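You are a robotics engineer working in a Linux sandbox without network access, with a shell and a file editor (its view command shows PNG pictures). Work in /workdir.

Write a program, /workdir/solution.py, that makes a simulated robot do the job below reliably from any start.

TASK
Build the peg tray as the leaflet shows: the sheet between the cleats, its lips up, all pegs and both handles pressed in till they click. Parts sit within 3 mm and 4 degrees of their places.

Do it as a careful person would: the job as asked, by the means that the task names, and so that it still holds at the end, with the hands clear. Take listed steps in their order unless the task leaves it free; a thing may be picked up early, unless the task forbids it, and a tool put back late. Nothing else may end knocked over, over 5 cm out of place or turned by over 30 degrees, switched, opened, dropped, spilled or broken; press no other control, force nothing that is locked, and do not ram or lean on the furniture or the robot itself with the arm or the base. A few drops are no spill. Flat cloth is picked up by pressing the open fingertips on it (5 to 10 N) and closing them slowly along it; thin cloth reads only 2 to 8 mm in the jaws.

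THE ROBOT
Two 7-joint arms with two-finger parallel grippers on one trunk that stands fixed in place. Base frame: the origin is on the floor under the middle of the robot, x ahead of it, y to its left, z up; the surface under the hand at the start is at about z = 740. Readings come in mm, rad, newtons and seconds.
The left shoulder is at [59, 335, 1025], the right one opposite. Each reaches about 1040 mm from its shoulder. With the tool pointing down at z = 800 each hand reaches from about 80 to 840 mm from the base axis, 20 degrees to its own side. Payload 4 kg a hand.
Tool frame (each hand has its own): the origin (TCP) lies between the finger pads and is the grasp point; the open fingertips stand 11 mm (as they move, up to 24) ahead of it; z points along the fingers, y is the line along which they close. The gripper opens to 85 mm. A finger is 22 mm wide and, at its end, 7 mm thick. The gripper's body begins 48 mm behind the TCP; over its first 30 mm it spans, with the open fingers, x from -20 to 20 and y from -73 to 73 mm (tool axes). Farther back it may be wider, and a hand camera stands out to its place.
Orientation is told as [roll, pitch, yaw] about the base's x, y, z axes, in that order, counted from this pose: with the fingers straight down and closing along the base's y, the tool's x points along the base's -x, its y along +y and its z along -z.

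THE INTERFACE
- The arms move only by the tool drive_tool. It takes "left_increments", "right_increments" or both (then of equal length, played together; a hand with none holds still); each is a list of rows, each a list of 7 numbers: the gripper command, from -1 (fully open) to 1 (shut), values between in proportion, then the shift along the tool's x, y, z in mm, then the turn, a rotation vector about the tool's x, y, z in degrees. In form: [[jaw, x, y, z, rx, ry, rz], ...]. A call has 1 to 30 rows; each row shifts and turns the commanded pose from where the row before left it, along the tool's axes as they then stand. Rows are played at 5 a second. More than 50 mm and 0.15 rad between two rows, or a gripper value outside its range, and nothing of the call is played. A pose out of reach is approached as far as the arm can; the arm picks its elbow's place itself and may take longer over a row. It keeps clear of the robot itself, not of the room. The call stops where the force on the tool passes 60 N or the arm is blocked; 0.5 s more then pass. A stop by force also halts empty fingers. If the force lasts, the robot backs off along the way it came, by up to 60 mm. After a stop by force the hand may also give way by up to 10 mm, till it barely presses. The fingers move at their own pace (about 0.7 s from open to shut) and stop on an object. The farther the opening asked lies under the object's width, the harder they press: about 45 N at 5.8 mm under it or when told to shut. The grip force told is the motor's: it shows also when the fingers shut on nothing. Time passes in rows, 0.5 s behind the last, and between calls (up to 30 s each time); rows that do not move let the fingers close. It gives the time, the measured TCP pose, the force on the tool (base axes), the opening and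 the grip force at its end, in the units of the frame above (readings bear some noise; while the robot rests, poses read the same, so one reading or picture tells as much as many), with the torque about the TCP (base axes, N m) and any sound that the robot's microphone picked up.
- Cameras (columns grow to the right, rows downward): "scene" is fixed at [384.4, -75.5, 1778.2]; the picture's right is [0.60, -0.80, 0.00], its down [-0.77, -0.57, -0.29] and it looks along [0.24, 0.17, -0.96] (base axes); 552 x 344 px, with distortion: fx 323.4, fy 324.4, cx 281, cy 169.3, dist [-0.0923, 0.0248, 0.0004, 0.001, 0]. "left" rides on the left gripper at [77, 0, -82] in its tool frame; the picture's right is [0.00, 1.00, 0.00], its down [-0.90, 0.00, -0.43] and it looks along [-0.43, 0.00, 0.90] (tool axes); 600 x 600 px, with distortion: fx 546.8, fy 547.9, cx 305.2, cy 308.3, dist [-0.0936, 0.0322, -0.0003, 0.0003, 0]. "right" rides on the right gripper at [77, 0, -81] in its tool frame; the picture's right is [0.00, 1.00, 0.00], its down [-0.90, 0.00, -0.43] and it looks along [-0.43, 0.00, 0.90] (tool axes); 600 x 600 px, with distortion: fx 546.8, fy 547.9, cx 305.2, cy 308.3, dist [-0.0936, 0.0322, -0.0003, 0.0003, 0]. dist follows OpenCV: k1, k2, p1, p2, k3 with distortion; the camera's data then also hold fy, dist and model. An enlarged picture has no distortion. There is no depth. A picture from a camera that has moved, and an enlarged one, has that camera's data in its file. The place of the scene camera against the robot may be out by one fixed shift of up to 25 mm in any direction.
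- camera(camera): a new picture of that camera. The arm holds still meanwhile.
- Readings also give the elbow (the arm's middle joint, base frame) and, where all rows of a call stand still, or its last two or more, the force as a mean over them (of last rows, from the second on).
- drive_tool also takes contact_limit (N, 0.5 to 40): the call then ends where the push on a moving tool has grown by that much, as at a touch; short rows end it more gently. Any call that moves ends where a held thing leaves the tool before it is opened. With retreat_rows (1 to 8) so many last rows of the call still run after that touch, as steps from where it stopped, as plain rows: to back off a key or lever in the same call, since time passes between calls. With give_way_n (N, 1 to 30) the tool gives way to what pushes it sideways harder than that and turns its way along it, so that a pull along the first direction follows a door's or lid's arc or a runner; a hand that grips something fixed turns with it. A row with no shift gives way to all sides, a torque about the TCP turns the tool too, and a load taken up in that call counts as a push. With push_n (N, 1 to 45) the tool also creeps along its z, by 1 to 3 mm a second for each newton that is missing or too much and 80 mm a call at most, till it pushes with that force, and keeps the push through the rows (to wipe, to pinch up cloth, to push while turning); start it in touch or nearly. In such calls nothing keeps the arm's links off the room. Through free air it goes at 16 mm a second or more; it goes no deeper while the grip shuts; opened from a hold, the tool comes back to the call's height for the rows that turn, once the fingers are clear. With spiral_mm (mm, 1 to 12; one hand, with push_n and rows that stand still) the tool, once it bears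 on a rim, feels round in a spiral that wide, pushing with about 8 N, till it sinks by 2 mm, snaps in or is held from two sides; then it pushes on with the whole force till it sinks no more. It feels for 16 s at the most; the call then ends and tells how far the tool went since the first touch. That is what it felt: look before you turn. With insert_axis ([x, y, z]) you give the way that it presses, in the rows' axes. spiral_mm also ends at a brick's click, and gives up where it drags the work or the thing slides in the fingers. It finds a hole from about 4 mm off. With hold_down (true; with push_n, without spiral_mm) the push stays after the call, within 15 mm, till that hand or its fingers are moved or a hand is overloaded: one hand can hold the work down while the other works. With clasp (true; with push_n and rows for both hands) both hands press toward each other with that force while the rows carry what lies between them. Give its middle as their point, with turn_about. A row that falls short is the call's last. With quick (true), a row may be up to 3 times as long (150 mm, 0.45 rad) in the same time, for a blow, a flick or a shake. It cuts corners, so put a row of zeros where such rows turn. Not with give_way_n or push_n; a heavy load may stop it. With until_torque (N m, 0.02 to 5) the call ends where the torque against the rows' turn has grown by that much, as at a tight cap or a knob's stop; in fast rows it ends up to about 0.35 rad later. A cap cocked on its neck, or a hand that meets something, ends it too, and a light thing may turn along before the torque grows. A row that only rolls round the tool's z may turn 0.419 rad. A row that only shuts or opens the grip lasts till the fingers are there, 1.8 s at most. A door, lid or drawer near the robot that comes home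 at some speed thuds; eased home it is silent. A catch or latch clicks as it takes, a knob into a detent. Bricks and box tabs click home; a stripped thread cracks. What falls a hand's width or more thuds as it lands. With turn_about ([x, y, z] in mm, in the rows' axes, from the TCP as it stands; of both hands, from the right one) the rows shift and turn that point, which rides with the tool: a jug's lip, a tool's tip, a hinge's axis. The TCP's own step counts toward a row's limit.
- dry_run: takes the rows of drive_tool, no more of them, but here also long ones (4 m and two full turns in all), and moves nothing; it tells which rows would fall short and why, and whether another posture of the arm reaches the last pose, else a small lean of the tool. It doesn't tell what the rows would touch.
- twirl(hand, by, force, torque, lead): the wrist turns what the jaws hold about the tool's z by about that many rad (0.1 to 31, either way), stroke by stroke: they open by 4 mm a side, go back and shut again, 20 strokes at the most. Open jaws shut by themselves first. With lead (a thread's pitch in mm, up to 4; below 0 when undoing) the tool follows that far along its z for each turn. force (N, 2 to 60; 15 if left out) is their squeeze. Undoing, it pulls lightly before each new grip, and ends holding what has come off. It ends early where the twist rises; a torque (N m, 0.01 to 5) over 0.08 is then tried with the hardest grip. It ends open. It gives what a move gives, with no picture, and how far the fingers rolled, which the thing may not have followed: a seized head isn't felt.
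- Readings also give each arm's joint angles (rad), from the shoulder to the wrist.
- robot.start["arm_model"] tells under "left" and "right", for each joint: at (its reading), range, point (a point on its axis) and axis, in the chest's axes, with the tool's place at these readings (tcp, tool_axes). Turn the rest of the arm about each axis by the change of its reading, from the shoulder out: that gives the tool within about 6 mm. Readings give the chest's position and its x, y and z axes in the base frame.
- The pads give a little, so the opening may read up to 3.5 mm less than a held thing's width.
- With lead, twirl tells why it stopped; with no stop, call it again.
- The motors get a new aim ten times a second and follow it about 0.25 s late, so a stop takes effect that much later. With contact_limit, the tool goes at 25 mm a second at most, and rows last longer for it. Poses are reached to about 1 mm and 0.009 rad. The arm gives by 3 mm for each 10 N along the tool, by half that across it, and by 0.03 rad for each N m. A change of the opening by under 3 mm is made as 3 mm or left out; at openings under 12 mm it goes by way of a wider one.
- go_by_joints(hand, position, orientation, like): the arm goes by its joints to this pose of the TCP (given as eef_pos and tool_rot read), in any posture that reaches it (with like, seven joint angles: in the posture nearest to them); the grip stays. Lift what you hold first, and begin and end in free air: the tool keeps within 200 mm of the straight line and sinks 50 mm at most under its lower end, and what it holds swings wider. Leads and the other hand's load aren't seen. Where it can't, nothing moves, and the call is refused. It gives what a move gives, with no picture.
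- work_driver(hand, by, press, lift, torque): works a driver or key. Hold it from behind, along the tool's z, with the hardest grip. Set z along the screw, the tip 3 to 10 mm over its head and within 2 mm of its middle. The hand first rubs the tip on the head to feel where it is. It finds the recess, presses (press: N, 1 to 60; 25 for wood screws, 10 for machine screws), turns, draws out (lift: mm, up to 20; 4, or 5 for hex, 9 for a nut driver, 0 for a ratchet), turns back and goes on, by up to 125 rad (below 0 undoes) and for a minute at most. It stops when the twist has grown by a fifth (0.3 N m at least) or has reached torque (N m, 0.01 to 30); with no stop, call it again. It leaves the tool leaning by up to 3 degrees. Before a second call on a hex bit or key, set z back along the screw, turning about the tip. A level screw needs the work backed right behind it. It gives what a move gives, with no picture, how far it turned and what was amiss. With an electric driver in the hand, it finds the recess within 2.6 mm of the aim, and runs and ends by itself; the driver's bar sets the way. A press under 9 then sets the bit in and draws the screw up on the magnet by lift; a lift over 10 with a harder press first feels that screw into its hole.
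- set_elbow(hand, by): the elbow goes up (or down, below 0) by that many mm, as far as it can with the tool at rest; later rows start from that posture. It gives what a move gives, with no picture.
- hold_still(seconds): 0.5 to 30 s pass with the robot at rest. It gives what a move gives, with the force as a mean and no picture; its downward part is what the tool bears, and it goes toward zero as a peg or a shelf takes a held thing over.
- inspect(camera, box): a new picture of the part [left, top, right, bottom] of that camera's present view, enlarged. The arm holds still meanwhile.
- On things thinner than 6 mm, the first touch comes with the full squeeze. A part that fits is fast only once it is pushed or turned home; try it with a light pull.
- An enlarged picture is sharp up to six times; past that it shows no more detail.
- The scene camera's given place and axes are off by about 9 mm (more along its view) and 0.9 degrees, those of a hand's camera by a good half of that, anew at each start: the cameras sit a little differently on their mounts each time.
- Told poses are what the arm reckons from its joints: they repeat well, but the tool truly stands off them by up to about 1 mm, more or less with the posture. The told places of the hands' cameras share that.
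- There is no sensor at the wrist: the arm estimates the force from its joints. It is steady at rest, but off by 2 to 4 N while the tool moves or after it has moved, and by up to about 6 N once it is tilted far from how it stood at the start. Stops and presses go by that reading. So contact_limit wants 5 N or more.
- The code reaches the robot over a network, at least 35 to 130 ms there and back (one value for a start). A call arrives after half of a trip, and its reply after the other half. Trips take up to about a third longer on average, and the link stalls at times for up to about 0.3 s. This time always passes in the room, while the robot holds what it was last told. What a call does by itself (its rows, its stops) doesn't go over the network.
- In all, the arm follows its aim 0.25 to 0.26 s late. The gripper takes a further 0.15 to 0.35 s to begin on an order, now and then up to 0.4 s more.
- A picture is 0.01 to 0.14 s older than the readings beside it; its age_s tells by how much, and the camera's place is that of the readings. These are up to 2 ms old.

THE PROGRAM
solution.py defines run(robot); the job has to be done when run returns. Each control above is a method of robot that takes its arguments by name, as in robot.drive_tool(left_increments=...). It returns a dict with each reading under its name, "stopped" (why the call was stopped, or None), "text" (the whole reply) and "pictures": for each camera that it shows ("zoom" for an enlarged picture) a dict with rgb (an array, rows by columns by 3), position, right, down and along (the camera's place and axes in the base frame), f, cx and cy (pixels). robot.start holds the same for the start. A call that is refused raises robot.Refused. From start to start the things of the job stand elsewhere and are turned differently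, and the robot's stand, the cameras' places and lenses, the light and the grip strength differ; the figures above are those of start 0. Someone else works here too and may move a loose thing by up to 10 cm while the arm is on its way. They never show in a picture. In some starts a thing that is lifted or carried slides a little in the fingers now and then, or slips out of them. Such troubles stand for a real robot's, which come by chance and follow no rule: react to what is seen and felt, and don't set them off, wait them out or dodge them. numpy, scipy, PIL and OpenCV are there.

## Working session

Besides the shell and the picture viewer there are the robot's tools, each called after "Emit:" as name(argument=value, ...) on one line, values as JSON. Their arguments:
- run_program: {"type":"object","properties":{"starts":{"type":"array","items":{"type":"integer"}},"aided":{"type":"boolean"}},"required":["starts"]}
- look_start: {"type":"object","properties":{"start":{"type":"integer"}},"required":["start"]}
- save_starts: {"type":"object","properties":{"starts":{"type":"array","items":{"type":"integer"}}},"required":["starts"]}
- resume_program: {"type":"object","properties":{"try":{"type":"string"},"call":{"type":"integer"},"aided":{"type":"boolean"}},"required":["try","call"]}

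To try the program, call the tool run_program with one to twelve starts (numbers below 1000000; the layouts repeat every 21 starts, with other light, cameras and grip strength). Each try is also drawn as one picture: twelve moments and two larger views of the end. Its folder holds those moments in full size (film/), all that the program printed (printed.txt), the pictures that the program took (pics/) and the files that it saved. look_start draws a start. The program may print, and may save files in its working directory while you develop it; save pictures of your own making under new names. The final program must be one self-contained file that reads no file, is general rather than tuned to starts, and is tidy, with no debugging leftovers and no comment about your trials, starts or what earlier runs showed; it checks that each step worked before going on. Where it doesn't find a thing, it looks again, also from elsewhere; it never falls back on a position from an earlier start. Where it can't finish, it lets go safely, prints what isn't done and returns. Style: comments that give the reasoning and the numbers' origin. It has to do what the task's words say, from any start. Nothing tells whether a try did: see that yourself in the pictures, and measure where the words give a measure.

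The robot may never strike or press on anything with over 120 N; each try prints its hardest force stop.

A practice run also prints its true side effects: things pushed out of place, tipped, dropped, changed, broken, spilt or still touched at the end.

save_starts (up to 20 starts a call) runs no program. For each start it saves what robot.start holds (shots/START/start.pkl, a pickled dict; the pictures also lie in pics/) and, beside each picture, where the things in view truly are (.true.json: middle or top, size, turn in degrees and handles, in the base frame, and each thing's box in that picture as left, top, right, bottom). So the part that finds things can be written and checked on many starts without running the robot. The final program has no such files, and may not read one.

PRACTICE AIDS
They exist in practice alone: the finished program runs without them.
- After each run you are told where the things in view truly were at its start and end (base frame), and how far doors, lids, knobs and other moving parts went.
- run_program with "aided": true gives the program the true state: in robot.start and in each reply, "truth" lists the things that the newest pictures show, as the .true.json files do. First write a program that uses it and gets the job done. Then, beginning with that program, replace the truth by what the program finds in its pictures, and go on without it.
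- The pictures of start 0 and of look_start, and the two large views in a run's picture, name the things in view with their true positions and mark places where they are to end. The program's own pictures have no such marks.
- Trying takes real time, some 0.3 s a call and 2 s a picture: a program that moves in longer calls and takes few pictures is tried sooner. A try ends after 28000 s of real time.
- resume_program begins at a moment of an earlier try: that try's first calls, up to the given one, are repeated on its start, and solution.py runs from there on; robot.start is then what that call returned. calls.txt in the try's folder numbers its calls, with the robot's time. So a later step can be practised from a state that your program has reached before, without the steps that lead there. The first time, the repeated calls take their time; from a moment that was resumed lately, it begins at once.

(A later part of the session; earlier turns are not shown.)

```bash
cd /workdir; wc -l src/*.py dev/*.py dev/*.sh; cat dev/mk.sh; cat dev/dbg.py; cat dev/sum.sh
```

```text
   154 src/1_head.py
   293 src/2_view.py
   261 src/3_solid.py
   302 src/4_arm.py
   131 src/5_cell.py
   147 src/6_sheet.py
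   378 src/7_parts.py
    51 src/9_run.py
    76 dev/base.py
    48 dev/dbg.py
    31 dev/e1.py
     5 dev/e2.py
    35 dev/e3.py
    14 dev/e4.py
    37 dev/e5.py
    50 dev/e6.py
    54 dev/e7.py
    43 dev/geo.py
    12 dev/lay.py
    30 dev/lib.py
    43 dev/m1.py
    16 dev/m2.py
    24 dev/m3.py
     9 dev/mont.py
     9 dev/pk2png.py
    15 dev/state.py
    21 dev/t1.py
    13 dev/t2.py
    25 dev/t3.py
    29 dev/t4.py
    20 dev/t5.py
    19 dev/t6.py
     3 dev/mk.sh
     3 dev/sum.sh
  2401 total
#!/bin/bash
# usage: mk.sh [experiment.py]
cd /workdir; cat src/[1-8]*.py dev/dbg.py ${1:-src/9_run.py} > solution.py; python3 -m py_compile solution.py
np.set_printoptions(precision=2,suppress=True,linewidth=200)
def dbg(*a):
    def f(x):
        if isinstance(x,np.ndarray) and x.shape==(4,4):
            down=x[2,2]<0 and abs(np.linalg.norm(x[:3,3]))>0
            return '<%s y%.1f t%.1f>'%(np.round(x[:3,3],1),yaw_of(x[:3,:3]@POINTING_DOWN if down else x)/DEG,min(tilt_of(x),np.pi-tilt_of(x))/DEG)
        if isinstance(x,float): return '%.2f'%x
        return str(x)
    print(*map(f,a),file=open('log.txt','a'))
def show(arm,t=''):
    r=arm.cell.reply
    dbg('  ',t,arm.name[0],r['time_s'],arm.tool,'aim-err',arm.tool[:3,3]-arm.aim[:3,3],'F',arm.reading('contact_force'),'o',arm.opening,[l[:400] for l in r['text'].split('\n') if not l.startswith(('left_','right_','chest','time_s')) and 'joints allow' not in l] or '')
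def nearest_truth(cell,kind,frame):
    c=apply(frame,[0,0,3.5 if kind is PEG else 19]); T=[t for t in cell.robot.last_truth if kind.name in t['name']]
    if not T: return None,c
    return min(T,key=lambda t:np.linalg.norm(np.array(t['centre'])-c)),c
def keep(tag,**d):
    import pickle
    keep.n=getattr(keep,'n',0)+1
    d['views']=[dict(rgb=v.rgb.astype(np.uint8),frame=v.frame,focal=v.focal,centre=v.centre,lens=v.lens,hands=v.hands) for v in d['views']]
    pickle.dump(d,open('%s%02d.pkl'%(tag,keep.n),'wb')); return keep.n
def stray_truth(cell,kind,frame,views):
    t,c=nearest_truth(cell,kind,frame); n=keep('stray',kind=kind.name,frame=frame,views=views,truth=t)
    if t: d=np.array(t['centre'])-c; dbg('   #%d true-found'%n,d,'tilt',t['tilt'],'WRONG' if np.linalg.norm(d)>2.5 or abs(t['tilt']-tilt_of(frame)/DEG)>6 else '')
def watch_truth(arm,kind,found,seat,views):
    cell=arm.cell; t,c=nearest_truth(cell,kind,found); n=keep('watch',kind=kind.name,frame=found,seat=seat,tool=arm.tool,views=views,truth=t)
    if t: d=np.array(t['centre'])-c; dbg('   #%d true-found'%n,d,'tilt',t['tilt'],tilt_of(found)/DEG,'WRONG' if np.linalg.norm(d)>3.2 or abs(t['tilt']-tilt_of(found)/DEG)>2.5 else '')
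def held_truth(arm,grip): pass

class Spy:
    def __init__(s,r): s.__dict__.update(r=r,n=0,last_truth=[],known={})
    def __setattr__(s,k,v): setattr(s.r,k,v)
    def __getattr__(s,k):
        f=getattr(s.r,k)
        if not callable(f) or isinstance(f,type): return f
        def g(**a):
            s.__dict__['n']+=1; r=f(**a)
            for l in r['text'].split('\n'):
                if ('heard' in l and l!='heard: snap') or l.startswith('stopped') and 'contact_limit' not in a: dbg('      NOTE [%d %s %s]'%(s.n,k,r.get('time_s')),l[:300])
            if k in('camera','inspect'):
                s.__dict__['last_truth']=r.get('truth',[])
                for t in s.last_truth:
                    if 'peg' in t['name'] or 'handle' in t['name']: continue
                    o=s.known.get(t['name']); c=np.array(t['centre']); s.known[t['name']]=c
                    if o is not None and np.linalg.norm(c-o)>6 and ('sheet' not in t['name'] or c[2]<752): dbg('      MOVED [%d]'%s.n,t['name'],o,c,t['yaw'])
            return r
        return g
LOG=[]
#!/bin/bash
# usage: sum.sh RUN [extra pattern]
cd /workdir; for d in $(ls -d runs/$1_start* | sort -t t -k3 -n); do echo "== $d"; grep -E "SETBACK|NOTE|MOVED|SLID|SPIRAL|TAMPED|UNSEEN|DONE|pressed False|SHORT|STOPPED${2:+|$2}" $d/log.txt | cut -c1-${W:-260}; done
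```

```bash
cd /workdir; cat src/1_head.py src/2_view.py
```

```text
"""Builds the peg tray in the leaflet's order: sheet, six pegs, two handles.

Lengths are in mm, angles in rad, poses are 4 x 4 matrices in the base frame.
A part's own origin lies where it meets the face that it sits on, z up; the
long side of board, sheet and handle is x.
"""
import contextlib
import itertools

import cv2
import numpy as np
from scipy.ndimage import map_coordinates, maximum_filter, minimum_filter
from scipy.optimize import least_squares
from scipy.spatial.transform import Rotation

DEG = np.pi / 180
UP = np.array([0.0, 0.0, 1.0])

# The parts' sizes, measured in the hand cameras' pictures and by touch.
TABLE_Z = 740.0
BOARD_Z = TABLE_Z + 16.0
PEG_STAND_Z, HANDLE_STAND_Z = TABLE_Z + 18.0, TABLE_Z + 16.0
CLEAR_Z = TABLE_Z + 130.0      # with the TCP here, the fingertips pass 40 mm over the handles
INLAND_X = 660.0               # 190 mm from the table's front edge
BOARD_HALF = np.array([168.0, 105.0])
BOARD_CORNERS = np.array([[x, y, 0.0] for x in (-168, 168) for y in (-105, 105)])
SHEET_HALF = np.array([140.0, 95.0])
SHEET_THICK = 2.0
LIP_Y = SHEET_HALF[1] - SHEET_THICK / 2
PEG_HOLES = np.array([[x, y, 0.0] for x in (-100, 0, 100) for y in (-49, 49)])
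HANDLE_HOLES = np.array([[x, y, 0.0] for x in (-157, 157) for y in (-50, 50)])
PEG_HOLE_R, HANDLE_HOLE_R, SHEET_HOLE_R = 6.4, 4.3, 7.0
HEAD_R, HEAD_SIDE, HEAD_TOP, STEM_R, STEM_LONG = 12.9, 10.5, 20.0, 6.0, 13.0
BAR_R, BAR_Z, LEG_X, BEND_R, COLLAR_R, PIN_R, PIN_LONG = 4.9, 44.0, 50.0, 10.0, 6.5, 4.0, 11.0

# The robot: shoulders from the task, link lengths from its arm model.
SHOULDER = {"left": np.array([59.0, 335.0, 1025.0]), "right": np.array([59.0, -335.0, 1025.0])}
UPPER_ARM, FOREARM = 420.8, 314.5
WRIST_BACK = 309.4      # from the TCP back to the wrist's bend
ARM_REACH = 712.0       # shoulder to wrist; 735 is dead straight and can't be steered
ARM_FOLD = 275.0        # the elbow's joint ends at 243
FINGERTIP = 23.5        # ahead of the TCP at openings under 40 mm
JAW_ROOM = 4.5          # between each finger and a part that it is to take
POINTING_DOWN = np.diag([-1.0, 1.0, -1.0])
CAMERA_LEAN = 25.5 * DEG    # between the fingers and the hand camera's line of sight


class Setback(Exception):
    """A step didn't work; it may work when it is begun again."""


def wrap(angle):
    return (angle + np.pi) % (2 * np.pi) - np.pi


def unit(v):
    return v / np.maximum(np.linalg.norm(v, axis=-1, keepdims=True), 1e-9)


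def turn(vector):
    return Rotation.from_rotvec(vector).as_matrix()


def pose(position=(0, 0, 0), axes=np.eye(3)):
    """One pose, or a stack of them; so too in shifted, nudged and apply."""
    out = np.zeros(np.broadcast_shapes(np.shape(position)[:-1], np.shape(axes)[:-2]) + (4, 4))
    out[..., :3, :3], out[..., :3, 3], out[..., 3, 3] = axes, position, 1
    return out


def turned(axis, angles):
    """Poses that are turned by these angles about x (0), y (1) or z (2)."""
    return pose(axes=turn(np.multiply.outer(angles, np.eye(3)[axis])))


def chained(*stacks):
    """Every product of one pose from each stack."""
    out = np.eye(4)[None]
    for stack in stacks:
        out = (out[:, None] @ np.reshape(stack, (-1, 4, 4))).reshape(-1, 4, 4)
    return out


def upright(x, y, z, yaw=0.0):
    return pose((x, y, z), turn(yaw * UP))


def yaw_of(frame):
    """The turn about the vertical that is left when the tilt is taken out."""
    return np.arctan2(frame[..., 1, 0] - frame[..., 0, 1], frame[..., 0, 0] + frame[..., 1, 1])


def tilt_of(frame):
    return np.arccos(np.clip(frame[2, 2], -1, 1))


def apply(frame, points):
    origin = frame[:3, 3] if frame.ndim == 2 else frame[:, None, :3, 3]
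    return np.asarray(points, float) @ np.swapaxes(frame[..., :3, :3], -1, -2) + origin


def inverse(frame):
    return np.linalg.inv(frame)


def shifted(frame, by):
    return pose(frame[..., :3, 3] + by, frame[..., :3, :3])


def nudged(frame, six):
    """The frame, moved along and turned about its own axes."""
    six = np.asarray(six, float)
    return frame @ pose(six[..., :3], turn(six[..., 3:]))


def swung(frame, pivot, six):
    """The frame, moved along and turned about the axes of the pose pivot."""
    return nudged(pivot, six) @ inverse(pivot) @ frame


def gap(a, b):
    """Distance and angle between two poses."""
    return (np.linalg.norm(a[:3, 3] - b[:3, 3]),
            Rotation.from_matrix(a[:3, :3].T @ b[:3, :3]).magnitude())


def circle(count):
    a = np.linspace(0, 2 * np.pi, count, endpoint=False)
    return np.stack([np.cos(a), np.sin(a), 0 * a], -1)


def steps(first, last, step):
    """Angles that are given in degrees, the last one included."""
    return np.arange(first, last + step / 2, step) * DEG


def grid(xs, ys, z=0.0):
    return np.array([[x, y, z] for x in xs for y in ys], float)


def hand_boxes(opening):
    """Low and high corners (tool axes) of boxes that hold the hand: two for each finger, then
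    the links, the body, the wrist and the camera. From the task and the other hand's pictures."""
    half = opening / 2
    # The fingers swing on 57 mm links, so their tips draw back as they open.
    tip = FINGERTIP - 57 + np.sqrt(57 ** 2 - (half - 5) ** 2)
    finger = np.array([[[-11, half, tip - 38], [11, half + 7, tip]],
                       [[-8, half, tip - 45], [8, half + 13, tip - 6]]])
    links = min(half + 42, 75)
    return np.concatenate([finger, np.sort(finger * [1, -1, 1], 1),
                           [[[-18, -links, -48], [18, links, tip - 42]], [[-20, -73, -78], [20, 73, -48]],
                            [[-45, -45, -200], [45, 45, -78]], [[20, -25, -125], [105, 25, -65]]]])


# ---------------------------------------------------------------- pictures

def told_frame(picture):
    u, _, v = np.linalg.svd(np.c_[picture["right"], picture["down"], picture["along"]])
    return pose(picture["position"], u @ v)


def hidden(eye, points, tool, opening, margin=1.5):
    """Which points that hand hides from the eye."""
    to_tool = inverse(tool)
    eye = apply(to_tool, eye)
    way = apply(to_tool, points) - eye + 1e-9
    behind = np.zeros(way.shape[:-1], bool)
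    for low, high in hand_boxes(opening):
        a, b = (low - margin - eye) / way, (high + margin - eye) / way
        enter, leave = np.minimum(a, b).max(-1), np.maximum(a, b).min(-1)
        behind |= (0 < enter) & (enter < np.minimum(leave, 1))
    return behind


class View:
    """One picture with the geometry of its camera, and the hands (tool, opening) that may be in it."""

    def __init__(self, picture, mount_error=np.zeros(6), hands=()):
        self.rgb = np.asarray(picture["rgb"], np.float32)
        self.size = np.array(self.rgb.shape[1::-1])
        self.told = told_frame(picture)
        self.frame = nudged(self.told, mount_error)
        self.focal = np.array([picture["f"], picture.get("fy", picture["f"])])
        self.centre = np.array([picture["cx"], picture["cy"]])
        self.lens = np.asarray(picture.get("dist", np.zeros(5)), float)
        self.hands = hands
        soft = cv2.GaussianBlur(self.rgb, (0, 0), 0.7)
        # The root keeps the glints on metal from outweighing its outline.
        root = 20 * np.sqrt(soft + 4)
        self.slopes = np.concatenate([np.gradient(root, axis=1), np.gradient(root, axis=0)], -1)
        # Ratios of colours hold under any light; the 8 keeps the grain of black out.
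        self.log = np.log(soft + 8)

    @property
    def eye(self):
        return self.frame[:3, 3]

    def _distort(self, n):
        x, y = n[..., 0], n[..., 1]
        r = x * x + y * y
        k1, k2, p1, p2, k3 = self.lens
        g = 1 + r * (k1 + r * (k2 + r * k3))
        return np.stack([x * g + 2 * p1 * x * y + p2 * (r + 2 * x * x),
                         y * g + p1 * (r + 2 * y * y) + 2 * p2 * x * y], -1)

    def pixel(self, points):
        q = (np.asarray(points, float) - self.eye) @ self.frame[:3, :3]
        n = np.clip(q[..., :2] / np.maximum(q[..., 2:], 1e-3), -2, 2)
        return self._distort(n) * self.focal + self.centre

    def ray(self, pixels):
        wanted = (np.asarray(pixels, float) - self.centre) / self.focal
        n = wanted.copy()
        for _ in range(8):
            n += wanted - self._distort(n)
        return unit(np.concatenate([n, np.ones(n.shape[:-1] + (1,))], -1) @ self.frame[:3, :3].T)

    def at_height(self, pixels, z):
        d = self.ray(pixels)
        return self.eye + d * ((z - self.eye[2]) / np.minimum(d[..., 2:], -0.05))

    def scale(self, point):
        """Pixels for each mm at that point."""
        return self.focal[0] / max((point - self.eye) @ self.frame[:3, 2], 1.0)

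    def shows(self, points):
        """Which points lie in the picture and aren't behind a hand."""
        px = self.pixel(points)
        seen = np.all((px > 3) & (px < self.size - 4), -1)
        for tool, opening in self.hands:
            seen &= ~hidden(self.eye, points, tool, opening)
        return seen

    @staticmethod
    def _sample(image, pixels):
        flat = np.asarray(pixels).reshape(-1, 2).T[::-1]
        out = [map_coordinates(image[..., c], flat, order=1, mode="nearest")
               for c in range(image.shape[2])]
        return np.stack(out, -1).reshape(np.shape(pixels)[:-1] + (-1,))

    def colour(self, points):
        return self._sample(self.log, self.pixel(points))

    def edge_strength(self, pixels, normals):
        """Change of colour for each pixel across an edge, whichever side is the brighter."""
        s = self._sample(self.slopes, pixels)
        return np.linalg.norm(s[..., :3] * normals[..., :1] + s[..., 3:] * normals[..., 1:], axis=-1)

    def clear_to(self, point):
        """For each pixel, whether the sight is free as far as that point."""
        coarse = np.stack(np.meshgrid(*(np.arange(2, size, 4) for size in self.size)), -1)
        seen = self.shows(self.eye + self.ray(coarse) * np.linalg.norm(point - self.eye))
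        return cv2.resize(seen.astype(np.uint8), tuple(self.size), interpolation=cv2.INTER_NEAREST) > 0

    def contrast(self, pixels, normals, across, clear):
        """0 to 1: how well each point of an outline parts something grey from its ground.
        The colours are taken so many pixels to both sides, which is also how far it may be off.
        Where the sight isn't clear, a point gets what a faint edge would."""
        inner, outer = (tuple(np.moveaxis(np.clip(pixels + side * normals + 0.5, 0, self.size - 1).astype(int), -1, 0)[::-1])
                        for side in (-across, across))
        return np.where(clear[inner] & clear[outer], parting(self.log[inner], self.log[outer]), 0.35)

    def best_shift(self, pixels, normals, reach):
        """The shift that lays an outline on the picture's edges."""
        span = np.arange(-np.ceil(reach), np.ceil(reach) + 1)
        shifts = grid(span, span)[:, :2]
        strength = self.edge_strength(pixels + shifts[:, None], normals)
        # The root lets an edge all the way round count for more than a short, hard one.
        return shifts[np.sqrt(strength).mean(1).argmax()]

    def edges(self, pixels, normals, reach):
        """The edge across each outline point, and whether there is one."""
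        span = np.arange(-reach, reach + 0.01, 0.25)
        strength = self.edge_strength(pixels[:, None] + normals[:, None] * span[:, None],
                                      normals[:, None])
        peak = strength.max(1, keepdims=True)
        near = abs(span - span[strength.argmax(1)][:, None]) <= 1.25
        weight = np.maximum(strength - 0.7 * peak, 1e-9) * near
        offset = (weight * span).sum(1) / weight.sum(1)
        found = (peak[:, 0] > 4) & (abs(offset) < reach - 0.4)    # grain gives up to 3
        return pixels + normals * offset[:, None], found

    def from_above(self, z, step):
        """The picture laid out on the table's plan at height z: points, colours, what's seen."""
        corners = self.at_height(grid((0, self.size[0]), (0, self.size[1]))[:, :2], z)
        low = np.maximum(corners.min(0)[:2], [380, -600])     # a little more than the table
        high = np.maximum(np.minimum(corners.max(0)[:2], [1150, 1000]), low + 4 * step)
        x, y = np.meshgrid(np.arange(low[0], high[0], step), np.arange(low[1], high[1], step))
        points = np.stack([x, y, 0 * x + z], -1)
        px = self.pixel(points).astype(np.float32)
        blur = max(0.4 * step * self.scale(points.mean((0, 1))), 0.3)
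        colours = cv2.remap(cv2.GaussianBlur(self.log, (0, 0), min(blur, 3)), px[..., 0], px[..., 1],
                            cv2.INTER_LINEAR, borderMode=cv2.BORDER_REPLICATE)
        return points, colours, self.shows(points)


# With log colours, 2G - R - B is 0.5 on the table and 0.05 on grey; R - B is 1.3 on the board.
def is_yellow(c):
    return c[..., 0] - c[..., 2] > 0.6


def is_green(c):
    return (2 * c[..., 1] - c[..., 0] - c[..., 2] > 0.27) & ~is_yellow(c)


def is_blue(c):
    return (c[..., 2] - c[..., 0] > 0.1) & ~is_green(c)


def is_grey(c):
    return ~is_green(c) & ~is_yellow(c)


def is_metal(c):
    return is_grey(c) & ~is_blue(c)


def patch_means(image, step, span):
    """Offsets (mm) about a point of a plan picture, and a function that gives for each of
    its points the mean over a patch of these offsets."""
    count = int(span / step)
    around = np.stack(np.meshgrid(*[np.arange(-count, count + 1) * step] * 2), -1)
    image = np.ascontiguousarray(image, np.float32)
    return around, lambda patch: cv2.filter2D(image, -1, (patch / patch.sum()).astype(np.float32))


def peaks(score, least, apart, most):
    """Flat indices of the best local peaks."""
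    found = np.flatnonzero((score == maximum_filter(score, 2 * apart + 1)) & (score > least))
    return found[np.argsort(-score.flat[found])][:most]


def parting(inner, outer):
    """0 to 1: how well two colours tell of the edge of something grey."""
    change = np.linalg.norm(inner - outer, axis=-1)
    return change / (change + 0.2) * np.where(is_metal(inner), 1, 0.3)


def beside(colours, step, offset):
    """For each point of a plan picture, the colour that lies so many mm from it."""
    return cv2.warpAffine(colours, np.c_[np.eye(2), -offset[:2] / step], colours.shape[1::-1],
                          borderMode=cv2.BORDER_REPLICATE)


def spots(view, z, step=2.0):
    """Scores and poses at height z of grey spots as big as a peg's head, which is about
    as round from the side as from above."""
    points, colours, seen = view.from_above(z, step)
    edges = np.sort([parting(beside(colours, step, 8.5 * way), beside(colours, step, 16 * way))
                     for way in circle(16)], 0)
    score = edges[2:10].mean(0) * seen * is_metal(colours)      # a spot has an edge all round, but for its stem
    return [(score.flat[k], pose(points.reshape(-1, 3)[k])) for k in peaks(score, 0.3, 8, 20)]


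def bars(view, z, step=2.0):
    """Scores and poses at height z of grey, straight bars as long and thick as a handle's."""
    points, colours, seen = view.from_above(z, step)
    yaws, fits = steps(0, 177, 3), []
    for yaw in yaws:
        along, across = turn(yaw * UP).T[:2]
        left, right = (beside(colours, step, side * across) for side in (-8.5, 8.5))
        ridge = np.minimum(parting(colours, left), parting(colours, right))
        fits.append(np.mean([beside(ridge, step, at * along) for at in range(-44, 45, 4)], 0))
    best, score = np.argmax(fits, 0), np.max(fits, 0) * seen
    return [(score.flat[k], upright(*points.reshape(-1, 3)[k], yaws[best.flat[k]])) for k in peaks(score, 0.35, 10, 20)]


def rim(view, frame, hole, radius, reach):
    """The pixel of a hole's middle, sought within reach mm of its place in frame; or None."""
    ring = circle(40)
    middle = apply(frame, hole)
    seen = view.shows(apply(frame, hole + radius * ring))
    if seen.mean() < 0.7:
        return None
    ring = ring[seen]
    pixels = view.pixel(apply(frame, hole + radius * ring))
    along = view.pixel(apply(frame, hole + radius * ring + 0.1 * np.cross(UP, ring))) - pixels
    normals = unit(along[:, ::-1] * [1, -1])
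    scale = view.scale(middle)
    shift = view.best_shift(pixels, normals, reach * scale)
    edge, found = view.edges(pixels + shift, normals, 1.5 + 0.4 * scale)
    if found.sum() < 24:
        return None
    off, lines = ((edge - pixels) * normals).sum(1)[found], np.c_[normals, np.ones(len(ring))][found]
    fit = least_squares(lambda x: lines @ x - off, [*shift, 0], loss="cauchy", f_scale=0.3)
    if (abs(fit.fun) < 0.5 + 0.1 * scale).sum() < 24 or abs(fit.x[2]) > 0.7 + 0.4 * scale:
        return None
    return view.pixel(middle) + fit.x[:2]


# How far each of a pose's six numbers may stray in a fit: free, or held.
FLAT = np.array([50, 50, 1e-3, 1e-6, 1e-6, 1.0])
NEARLY_FLAT = np.array([50, 50, 5, 0.013, 0.013, 1.0])
LOOSE = np.array([50, 50, 50, 1.0, 1.0, 1.0])


class Plate:
    """A flat thing that is known by the colour along its border and by its holes."""

    def __init__(self, holes, radii, half=None, border=None, own_colour=None):
        self.holes, self.radii = np.array(holes, float), np.array(radii)
        self.half, self.border, self.own_colour = half, border, own_colour

    def search(self, view, z, step=3.0):
        """Its pose to about 3 mm and 1 degree anywhere in the picture, or None: a template
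        asks for its own colour just inside the outline and for another just outside."""
        points, colours, seen = view.from_above(z, step)
        # Unseen places don't vote; the margin keeps the picture's edge from being mirrored.
        votes = np.pad(np.where(self.own_colour(colours), 1, -1) * seen, 70)
        around, mean = patch_means(votes, step, np.hypot(*self.half) + 26)
        best = (0.45, None)     # 1 is a full match, half of the outline in sight gives 0.5
        for yaw in steps(0, 178, 2):
            out = abs(around @ turn(yaw * UP)[:2, :2]) - self.half
            inside = (out.max(-1) < 0) & (out > -self.border).any(-1)
            outside = (out.max(-1) > 0) & (out.max(-1) < 18)
            match = (mean(inside) - mean(outside))[70:-70, 70:-70] / 2
            if match.max() > best[0]:
                best = (match.max(), upright(*points.reshape(-1, 3)[match.argmax()], yaw))
        return best[1]

    def sightings(self, view, frame, reach):
        """Hole numbers with the pixels at which these holes are seen."""
        found = {i: rim(view, frame, hole, radius, reach)
                 for i, (hole, radius) in enumerate(zip(self.holes, self.radii))}
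        return {i: px for i, px in found.items() if px is not None}

    def measure(self, view, frame, reach=3, freedom=FLAT, least=2):
        """The pose fitted to the holes near frame's, with the holes used; or (None, {})."""
        seen = self.sightings(view, frame, reach)
        while len(seen) >= least:
            holes, pixels = self.holes[list(seen)], np.array(list(seen.values()))
            fit = least_squares(
                lambda x: np.r_[(view.pixel(apply(nudged(frame, x * freedom), holes)) - pixels).ravel(), x],
                np.zeros(6), method="lm")
            fitted = nudged(frame, fit.x * freedom)
            miss = np.hypot(*fit.fun[:-6].reshape(-1, 2).T) / view.scale(fitted[:3, 3])
            if miss.max() < 0.15 * reach + 0.01 * np.ptp(holes, axis=0).max():
                return fitted, seen
            del seen[list(seen)[miss.argmax()]]
        return None, {}


# The sheet leaves 28 mm at the board's ends bare, and 10 along its sides.
BOARD = Plate(np.r_[PEG_HOLES, HANDLE_HOLES], [PEG_HOLE_R] * 6 + [HANDLE_HOLE_R] * 4,
              BOARD_HALF, np.array([24, 8]), is_yellow)
SHEET = Plate(PEG_HOLES, [SHEET_HOLE_R] * 6, SHEET_HALF, np.array([30, 30]), is_grey)
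BOARD_ENDS = Plate(HANDLE_HOLES, [HANDLE_HOLE_R] * 4)
```

```bash
cd /workdir; cat src/3_solid.py
```

```text
def lathe(profile, at=(0, 0, 0)):
    """Points of a round, convex piece with this (radius, height) profile."""
    return np.concatenate([circle(48) * r + z * UP for r, z in profile]) + at


def rod(a, b):
    """Points of a piece of the handle's wire from a to b, with round ends."""
    ball = lathe([(BAR_R * np.cos(t), BAR_R * np.sin(t)) for t in np.linspace(-90, 90, 13) * DEG])
    return np.r_[ball + a, ball + b]


class Solid:
    """A peg or a handle: convex pieces whose outline is laid on the edges in pictures."""

    def __init__(self, body, pins, middle):
        self.body, self.pins, self.middle = body, pins, middle * UP
        self.points = np.concatenate(body + pins)[::3]

    def pivot(self, frame, axes=np.eye(3)):
        return pose(apply(frame, self.middle), axes)

    def outline(self, view, frame, sunk=False):
        """Points (own axes) where the line of sight grazes it, and the outline's normals there.
        The pins of a sunk part are in their holes."""
        hulls = []
        for piece in self.body + ([] if sunk else self.pins):
            px = view.pixel(apply(frame, piece))
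            order = cv2.convexHull(px.astype(np.float32), returnPoints=False)[:, 0]
            sides = np.roll(px[order], -1, 0) - px[order]
            hulls.append((piece[order], px[order], sides, unit(sides[:, ::-1] * [1, -1])))
        spacing = max(1.5 * view.scale(frame[:3, 3]), 2.0)
        points, normals = [], []
        for own, (corners, px, sides, outward) in enumerate(hulls):
            run = np.r_[0, np.cumsum(np.linalg.norm(sides, axis=1))]
            at = np.arange(0, run[-1], spacing)
            k = np.searchsorted(run, at, "right") - 1
            part = ((at - run[k]) / np.maximum(run[k + 1] - run[k], 1e-9))[:, None]
            here = px[k] + part * sides[k]
            free = np.ones(len(at), bool)
            for other, (_, px2, _, outward2) in enumerate(hulls):
                if other != own:
                    free &= (here @ outward2.T - (px2 * outward2).sum(1)).max(1) > -0.1
            points.append((corners[k] + part * (np.roll(corners, -1, 0)[k] - corners[k]))[free])
            normals.append(outward[k][free])
        return np.concatenate(points), np.concatenate(normals)

    def match(self, view, clear, frame, tries, across):
        """How well the outline that it has at frame lies on edges at each of these like poses."""
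        points, normals = self.outline(view, frame)
        some = slice(None, None, 1 + len(points) // 70)
        pixels = view.pixel(apply(tries, points[some]))
        return view.contrast(pixels, normals[some], across * view.scale(frame[:3, 3]), clear).mean(1)

    def search(self, views, frames, axes, spread):
        """The best fit and its share, from rough poses that may be off by spread (along and about
        these axes, through its middle). Random tries close in; the worse half drops out each round."""
        chance = np.random.default_rng(0)
        masks = [view.clear_to(apply(frames[0], self.middle)) for view in views]
        runs = [(0, frame, frame, np.zeros(6)) for frame in frames] * max(1, 8 // len(frames))
        for shrink, across in ((1, 2.5), (0.6, 2.0), (0.35, 1.5), (0.2, 1.0), (0.1, 0.7)):
            for k, (_, now, rough, x) in enumerate(runs):
                xs = np.vstack([x, x + shrink * chance.normal(size=(400, 6))])
                tries = swung(rough, self.pivot(rough, axes), xs * spread)
                scores = np.mean([self.match(*seen, now, tries, across) for seen in zip(views, masks)], 0)
                scores -= 0.003 * (xs ** 2).sum(1)      # of two like matches, the nearer one wins
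                runs[k] = scores.max(), tries[scores.argmax()], rough, xs[scores.argmax()]
            runs = sorted(runs, key=lambda run: -run[0])[:max(3, len(runs) // 2)]
        return max((self.fit(views, run[1], axes, spread) for run in runs[:3]), key=lambda fit: fit[1])

    def fit(self, views, frame, axes, spread, reach=0.0, sunk=False):
        """The pose near frame that fits the outline, and the share of the outline that lies on
        an edge. It finds edges that are about 1 mm off, and reach mm more."""
        pivot, x = self.pivot(frame, axes), np.zeros(6)
        for first, window in ((True, 1.0), (False, 0.7), (False, 0.4)):
            matches, count, now = [], 0, swung(frame, pivot, x * spread)
            for view in views:
                points, normals = self.outline(view, now, sunk)
                seen = view.shows(apply(now, points))
                if seen.sum() < 8:
                    return frame, 0.0
                points, normals, scale = points[seen], normals[seen], view.scale(frame[:3, 3])
                pixels = view.pixel(apply(now, points))
                if first and reach:
                    some = slice(None, None, 1 + len(points) // 80)
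                    pixels = pixels + view.best_shift(pixels[some], normals[some], reach * scale)
                edge, found = view.edges(pixels, normals, 1.5 + window * scale)
                # An edge is found to about 0.4 px, and the model is right to about 0.1 mm.
                matches.append((view, points[found], normals[found] / (0.4 + 0.1 * scale), edge[found]))
                count += len(points)

            def misses(x):
                moved = swung(frame, pivot, x * spread)
                return np.concatenate([((view.pixel(apply(moved, points)) - edge) * normals).sum(1)
                                       for view, points, normals, edge in matches])

            # Least squares, weighted anew each time so that stray edges count little.
            weight = np.ones(len(misses(x)))
            for _ in range(4):
                x = least_squares(lambda x: np.r_[misses(x) * weight, x], x, method="lm").x
                weight = 1 / np.sqrt(1 + (misses(x) / (1.2 if first else 0.7)) ** 2)
        return swung(frame, pivot, x * spread), (abs(misses(x)) < 1.4).sum() / count


def holds_on(axes, angles, across, deep):
    """Tool poses that pinch a round piece across the y of these poses, with the fingers at these
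    angles to their z and the piece so far across the pads and so deep in them; and their costs.
    A pad's corner reaches where its middle would put the fingertips on the ground, but holds less well."""
    touch = grid(across, deep)[:, [0, 2, 1]]
    tools = chained(axes, turned(1, angles), pose(axes=POINTING_DOWN), pose(touch * [-1, 0, 1] - FINGERTIP * UP))
    costs = 1.5 / touch[:, 2] + 1 / (11 - abs(touch[:, 0]))
    return tools, np.tile(costs, len(tools) // len(touch))


class Kind(Solid):
    """A sort of part, with the ways in which it can be held and can lie."""

    def __init__(self, *shape):
        super().__init__(*shape)
        self.holds, self.costs, self.widths = np.zeros((0, 4, 4)), np.zeros(0), np.zeros(0)
        self.true = np.zeros(0, bool)

    def add_holds(self, tools, costs, width, true=True):
        """Only in a true hold does the part keep the pose that it was taken in."""
        self.holds, self.costs = np.r_[self.holds, tools], np.r_[self.costs, costs]
        self.widths, self.true = np.r_[self.widths, [width] * len(costs)], np.r_[self.true, [true] * len(costs)]

    def lying_on(self, frames, z):
        return shifted(frames, (z - apply(frames, self.points)[..., 2].min(-1, keepdims=True)) * UP)


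class Peg(Kind):
    name, span, pin_long, top, seen_at, sure = "peg", 120, STEM_LONG, HEAD_TOP, 12, 0.7
    holes = Plate([[0, 0, 0]], [SHEET_HOLE_R])
    twins = turned(2, steps(0, 350, 10))
    # It comes to rest on rim and stem, on the head's side, or on the dome.
    rests = chained(turned(2, steps(0, 315, 45)), turned(1, np.array([58, 90, 127]) * DEG))
    attitudes = np.concatenate([chained(turned(2, steps(0, 359, 360 / count)[:count]), turned(1, tilt * DEG))
                                for tilt, count in ((0, 1), (30, 5), (58, 9), (90, 10), (127, 8), (158, 4), (180, 1))])
    # The spreads of its pose about where it is seen from afar, and about its place in the jaws (y).
    astray, slide = np.array([4, 4, 7, 0.2, 0.2, 0.2]), np.array([3.5, 1.2, 4, 0.015, 0.12, 0])
    candidates = staticmethod(spots)

    def __init__(self):
        dome = [(HEAD_R * np.cos(t), HEAD_SIDE + (HEAD_TOP - HEAD_SIDE) * np.sin(t)) for t in steps(0, 90, 10)]
        stem = [(STEM_R, 0), (STEM_R, 1.5 - STEM_LONG), (STEM_R - 1.5, -STEM_LONG)]
        super().__init__([lathe([(HEAD_R, 0)] + dome)], [lathe(stem)], 8)
        self.add_holds(*holds_on(pose(6.5 * UP), steps(-180, 175, 5), (-5, 0, 5), (3, 4, 5.7, 9)), 2 * HEAD_R)
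        # Against a wall the jaws can't straddle the head. Pinched aslant or end to end, it can be carried off.
        for slant in np.array([-90, -60, -30, 30, 60, 90]) * DEG:
            reach = self.points @ turned(0, slant)[:3, 1]
            ends = [self.points[side * reach > (side * reach).max() - 0.7].mean(0) for side in (-1, 1)]
            tools, costs = holds_on(pose(np.mean(ends, 0)) @ turned(0, slant), steps(-180, 165, 15), (-5, 0, 5), (6, 10))
            self.add_holds(tools, costs + 1, round(np.ptp(reach)), False)


class Handle(Kind):
    name, span, pin_long, top, seen_at, sure = "handle", 190, PIN_LONG, BAR_Z + BAR_R, 15, 0.55
    holes = Plate(grid((-LEG_X, LEG_X), [0]), [HANDLE_HOLE_R] * 2)
    twins = turned(2, np.array([0, np.pi]))
    rests = chained(turned(2, steps(0, 330, 30)), turned(0, 88 * DEG))
    attitudes = chained(turned(1, steps(-14, 14, 14)), turned(0, steps(0, 340, 20)))
    astray, slide = np.array([7, 3, 12, 0.15, 0.12, 0.04]), np.array([4, 3, 4, 0.15, 0.08, 0.04])
    candidates = staticmethod(bars)

    def __init__(self):
        bend = [np.array([LEG_X - BEND_R + BEND_R * np.sin(t), 0, BAR_Z - BEND_R + BEND_R * np.cos(t)])
                for t in steps(0, 90, 22.5)] + [np.array([LEG_X, 0, BAR_R])]
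        line = [p * [-1, 1, 1] for p in bend[::-1]] + bend
        feet = grid((-LEG_X, LEG_X), [0])
        pin = [(PIN_R, 0), (PIN_R, 1 - PIN_LONG), (PIN_R - 1, -PIN_LONG)]
        super().__init__([rod(a, b) for a, b in zip(line, line[1:])]
                         + [lathe([(COLLAR_R, 0), (COLLAR_R, 3)], at) for at in feet],
                         [lathe(pin, at) for at in feet], BAR_Z)
        angles = np.r_[steps(-144, -36, 6), steps(36, 144, 6)]
        bar = chained(pose(BAR_Z * UP), turned(1, np.pi / 2), turned(2, steps(0, 354, 6)))
        self.add_holds(*holds_on(bar, angles, (-5, 0, 5), (3.2, 13)), 2 * BAR_R)
        # Lying flat, it can be stood up only by a leg. The rest of it has to keep off the open hand.
        leg = chained(pose([LEG_X, 0, 15]), turned(2, steps(0, 354, 6)))
        tools, costs = holds_on(leg, angles, (-5, 0, 5), (2.5, 3.2, 8))
        wire = np.concatenate([np.linspace(a, b, 1 + int(np.linalg.norm(a - b) / 3)) for a, b in zip(line, line[1:])]
                              + [at + 4 * circle(6) for at in feet])
        wire, free = apply(inverse(tools), wire), True
        for low, high in hand_boxes(2 * (BAR_R + JAW_ROOM)):
            free &= np.linalg.norm(wire - np.clip(wire, low, high), axis=-1).min(1) > BAR_R + 1.5
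        self.add_holds(tools[free], costs[free] + 1, 2 * BAR_R)


PEG, HANDLE = Peg(), Handle()


# ---------------------------------------------------------------- the table

class Terrain:
    """What stands on the table, as heights over its plan."""
    STEP, CORNER, CELLS = 2.0, np.array([380, -600]), np.array([385, 800])

    def __init__(self):
        self.seen, self.bare = np.zeros((2, *self.CELLS[::-1]), bool)
        self.plan = np.stack(np.meshgrid(*map(np.arange, self.CELLS)), -1) * self.STEP + self.CORNER
        self.stands = np.zeros_like(self.seen)
        self.height = self.barred = None

    def cells(self, points):
        """Rows and columns."""
        index = np.clip((points[..., :2] - self.CORNER) / self.STEP + 0.5, 0, self.CELLS - 1).astype(int)
        return index[..., 1], index[..., 0]

    def under(self, points, margin=0.0):
        """The cells under a convex thing, and within a margin of it."""
        mask = np.zeros(self.seen.shape, np.uint8)
        around = points[:, None] + margin * circle(8)
        cv2.fillConvexPoly(mask, cv2.convexHull(np.stack(self.cells(around)[::-1], -1).reshape(-1, 2).astype(np.int32)), 1)
        return mask > 0

    def learn(self, view):
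        """Where any view shows the table's green, nothing big stands."""
        points, colours, seen = view.from_above(TABLE_Z, self.STEP)
        self.seen[self.cells(points[seen])] = True
        self.bare[self.cells(points[seen & is_green(colours)])] = True

    def draw(self, board, parts):
        """Sets up the heights for the board with its sheet, and these (kind, pose) of parts."""
        def slab(half, z, y=0.0):
            return apply(board, grid((-half[0], half[0]), (y - half[1], y + half[1]), z))

        taken, tray = self.seen & ~self.bare, self.under(slab(BOARD_HALF, 0), 12)
        self.height = np.where(taken & self.stands & ~tray, PEG_STAND_Z, TABLE_Z)
        # The board, the cleats' ring, the sheet in it and its lips.
        for points in ([slab(BOARD_HALF, 0), slab(SHEET_HALF + 8, 4), slab(SHEET_HALF, SHEET_THICK)]
                       + [slab((SHEET_HALF[0], 1), 20, y) for y in (-LIP_Y, LIP_Y)]):
            self.height[self.under(points)] = points[0, 2]
        for kind, frame in parts:
            for points in (apply(frame, piece) for piece in kind.body):
                self.height = np.maximum(self.height, self.under(points) * points[:, 2].max())
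        # Anything else that is wider than a part is the floor beyond the edge or, farther
        # back, the leaflet, whose face rises by 3 in 1 to 270 mm.
        self.barred = cv2.morphologyEx((taken & ~tray & ~self.stands).astype(np.uint8), cv2.MORPH_OPEN, np.ones((21, 21))) > 0
        inside = self.STEP * cv2.distanceTransform((self.barred | ~self.seen).astype(np.uint8), cv2.DIST_L2, 5)
        behind = self.barred & (self.plan[..., 0] > board[0, 3])
        self.height = np.maximum(self.height, behind * (TABLE_Z + np.minimum(3 * inside, 270)))

    def clears(self, tools, width):
        """Where the hand can come along its fingers to these poses and shut on that width."""
        shut, wide = hand_boxes(width), hand_boxes(width + 2 * JAW_ROOM)
        left = np.arange(len(tools))
        for k, (low, high) in enumerate(zip(np.minimum(shut, wide)[:, 0], np.maximum(shut, wide)[:, 1])):
            # Fingers are tested along their edges; the big boxes more coarsely, with a wider berth.
            spacing, berth, faces = (4.5, 3, 2) if k < 4 else (16, 11, 1)
            height = maximum_filter(self.height, berth) + 1.1
            points = np.array(list(itertools.product(*(np.linspace(a, b, 2 + int((b - a) / spacing)) for a, b in zip(low, high)))))
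            points = points[((points == low) | (points == high)).sum(1) >= faces]
            for some in (points[points[:, 2] == high[2]], points, points[points[:, 2] == high[2]] - 40 * UP):
                placed = apply(tools[left], some)
                left = left[(placed[..., 2] > height[self.cells(placed)]).all(1)]
        return np.isin(np.arange(len(tools)), left)

    def free_spot(self, near):
        """A point with 100 mm of bare table all round it, or as much as can be had near that one."""
        room = self.STEP * cv2.distanceTransform((self.bare & (self.height == TABLE_Z)).astype(np.uint8), cv2.DIST_L2, 5)
        score = np.minimum(room, 100) - 0.15 * np.linalg.norm(self.plan - near, axis=-1)
        return np.r_[self.plan.reshape(-1, 2)[score.argmax()], TABLE_Z]
```

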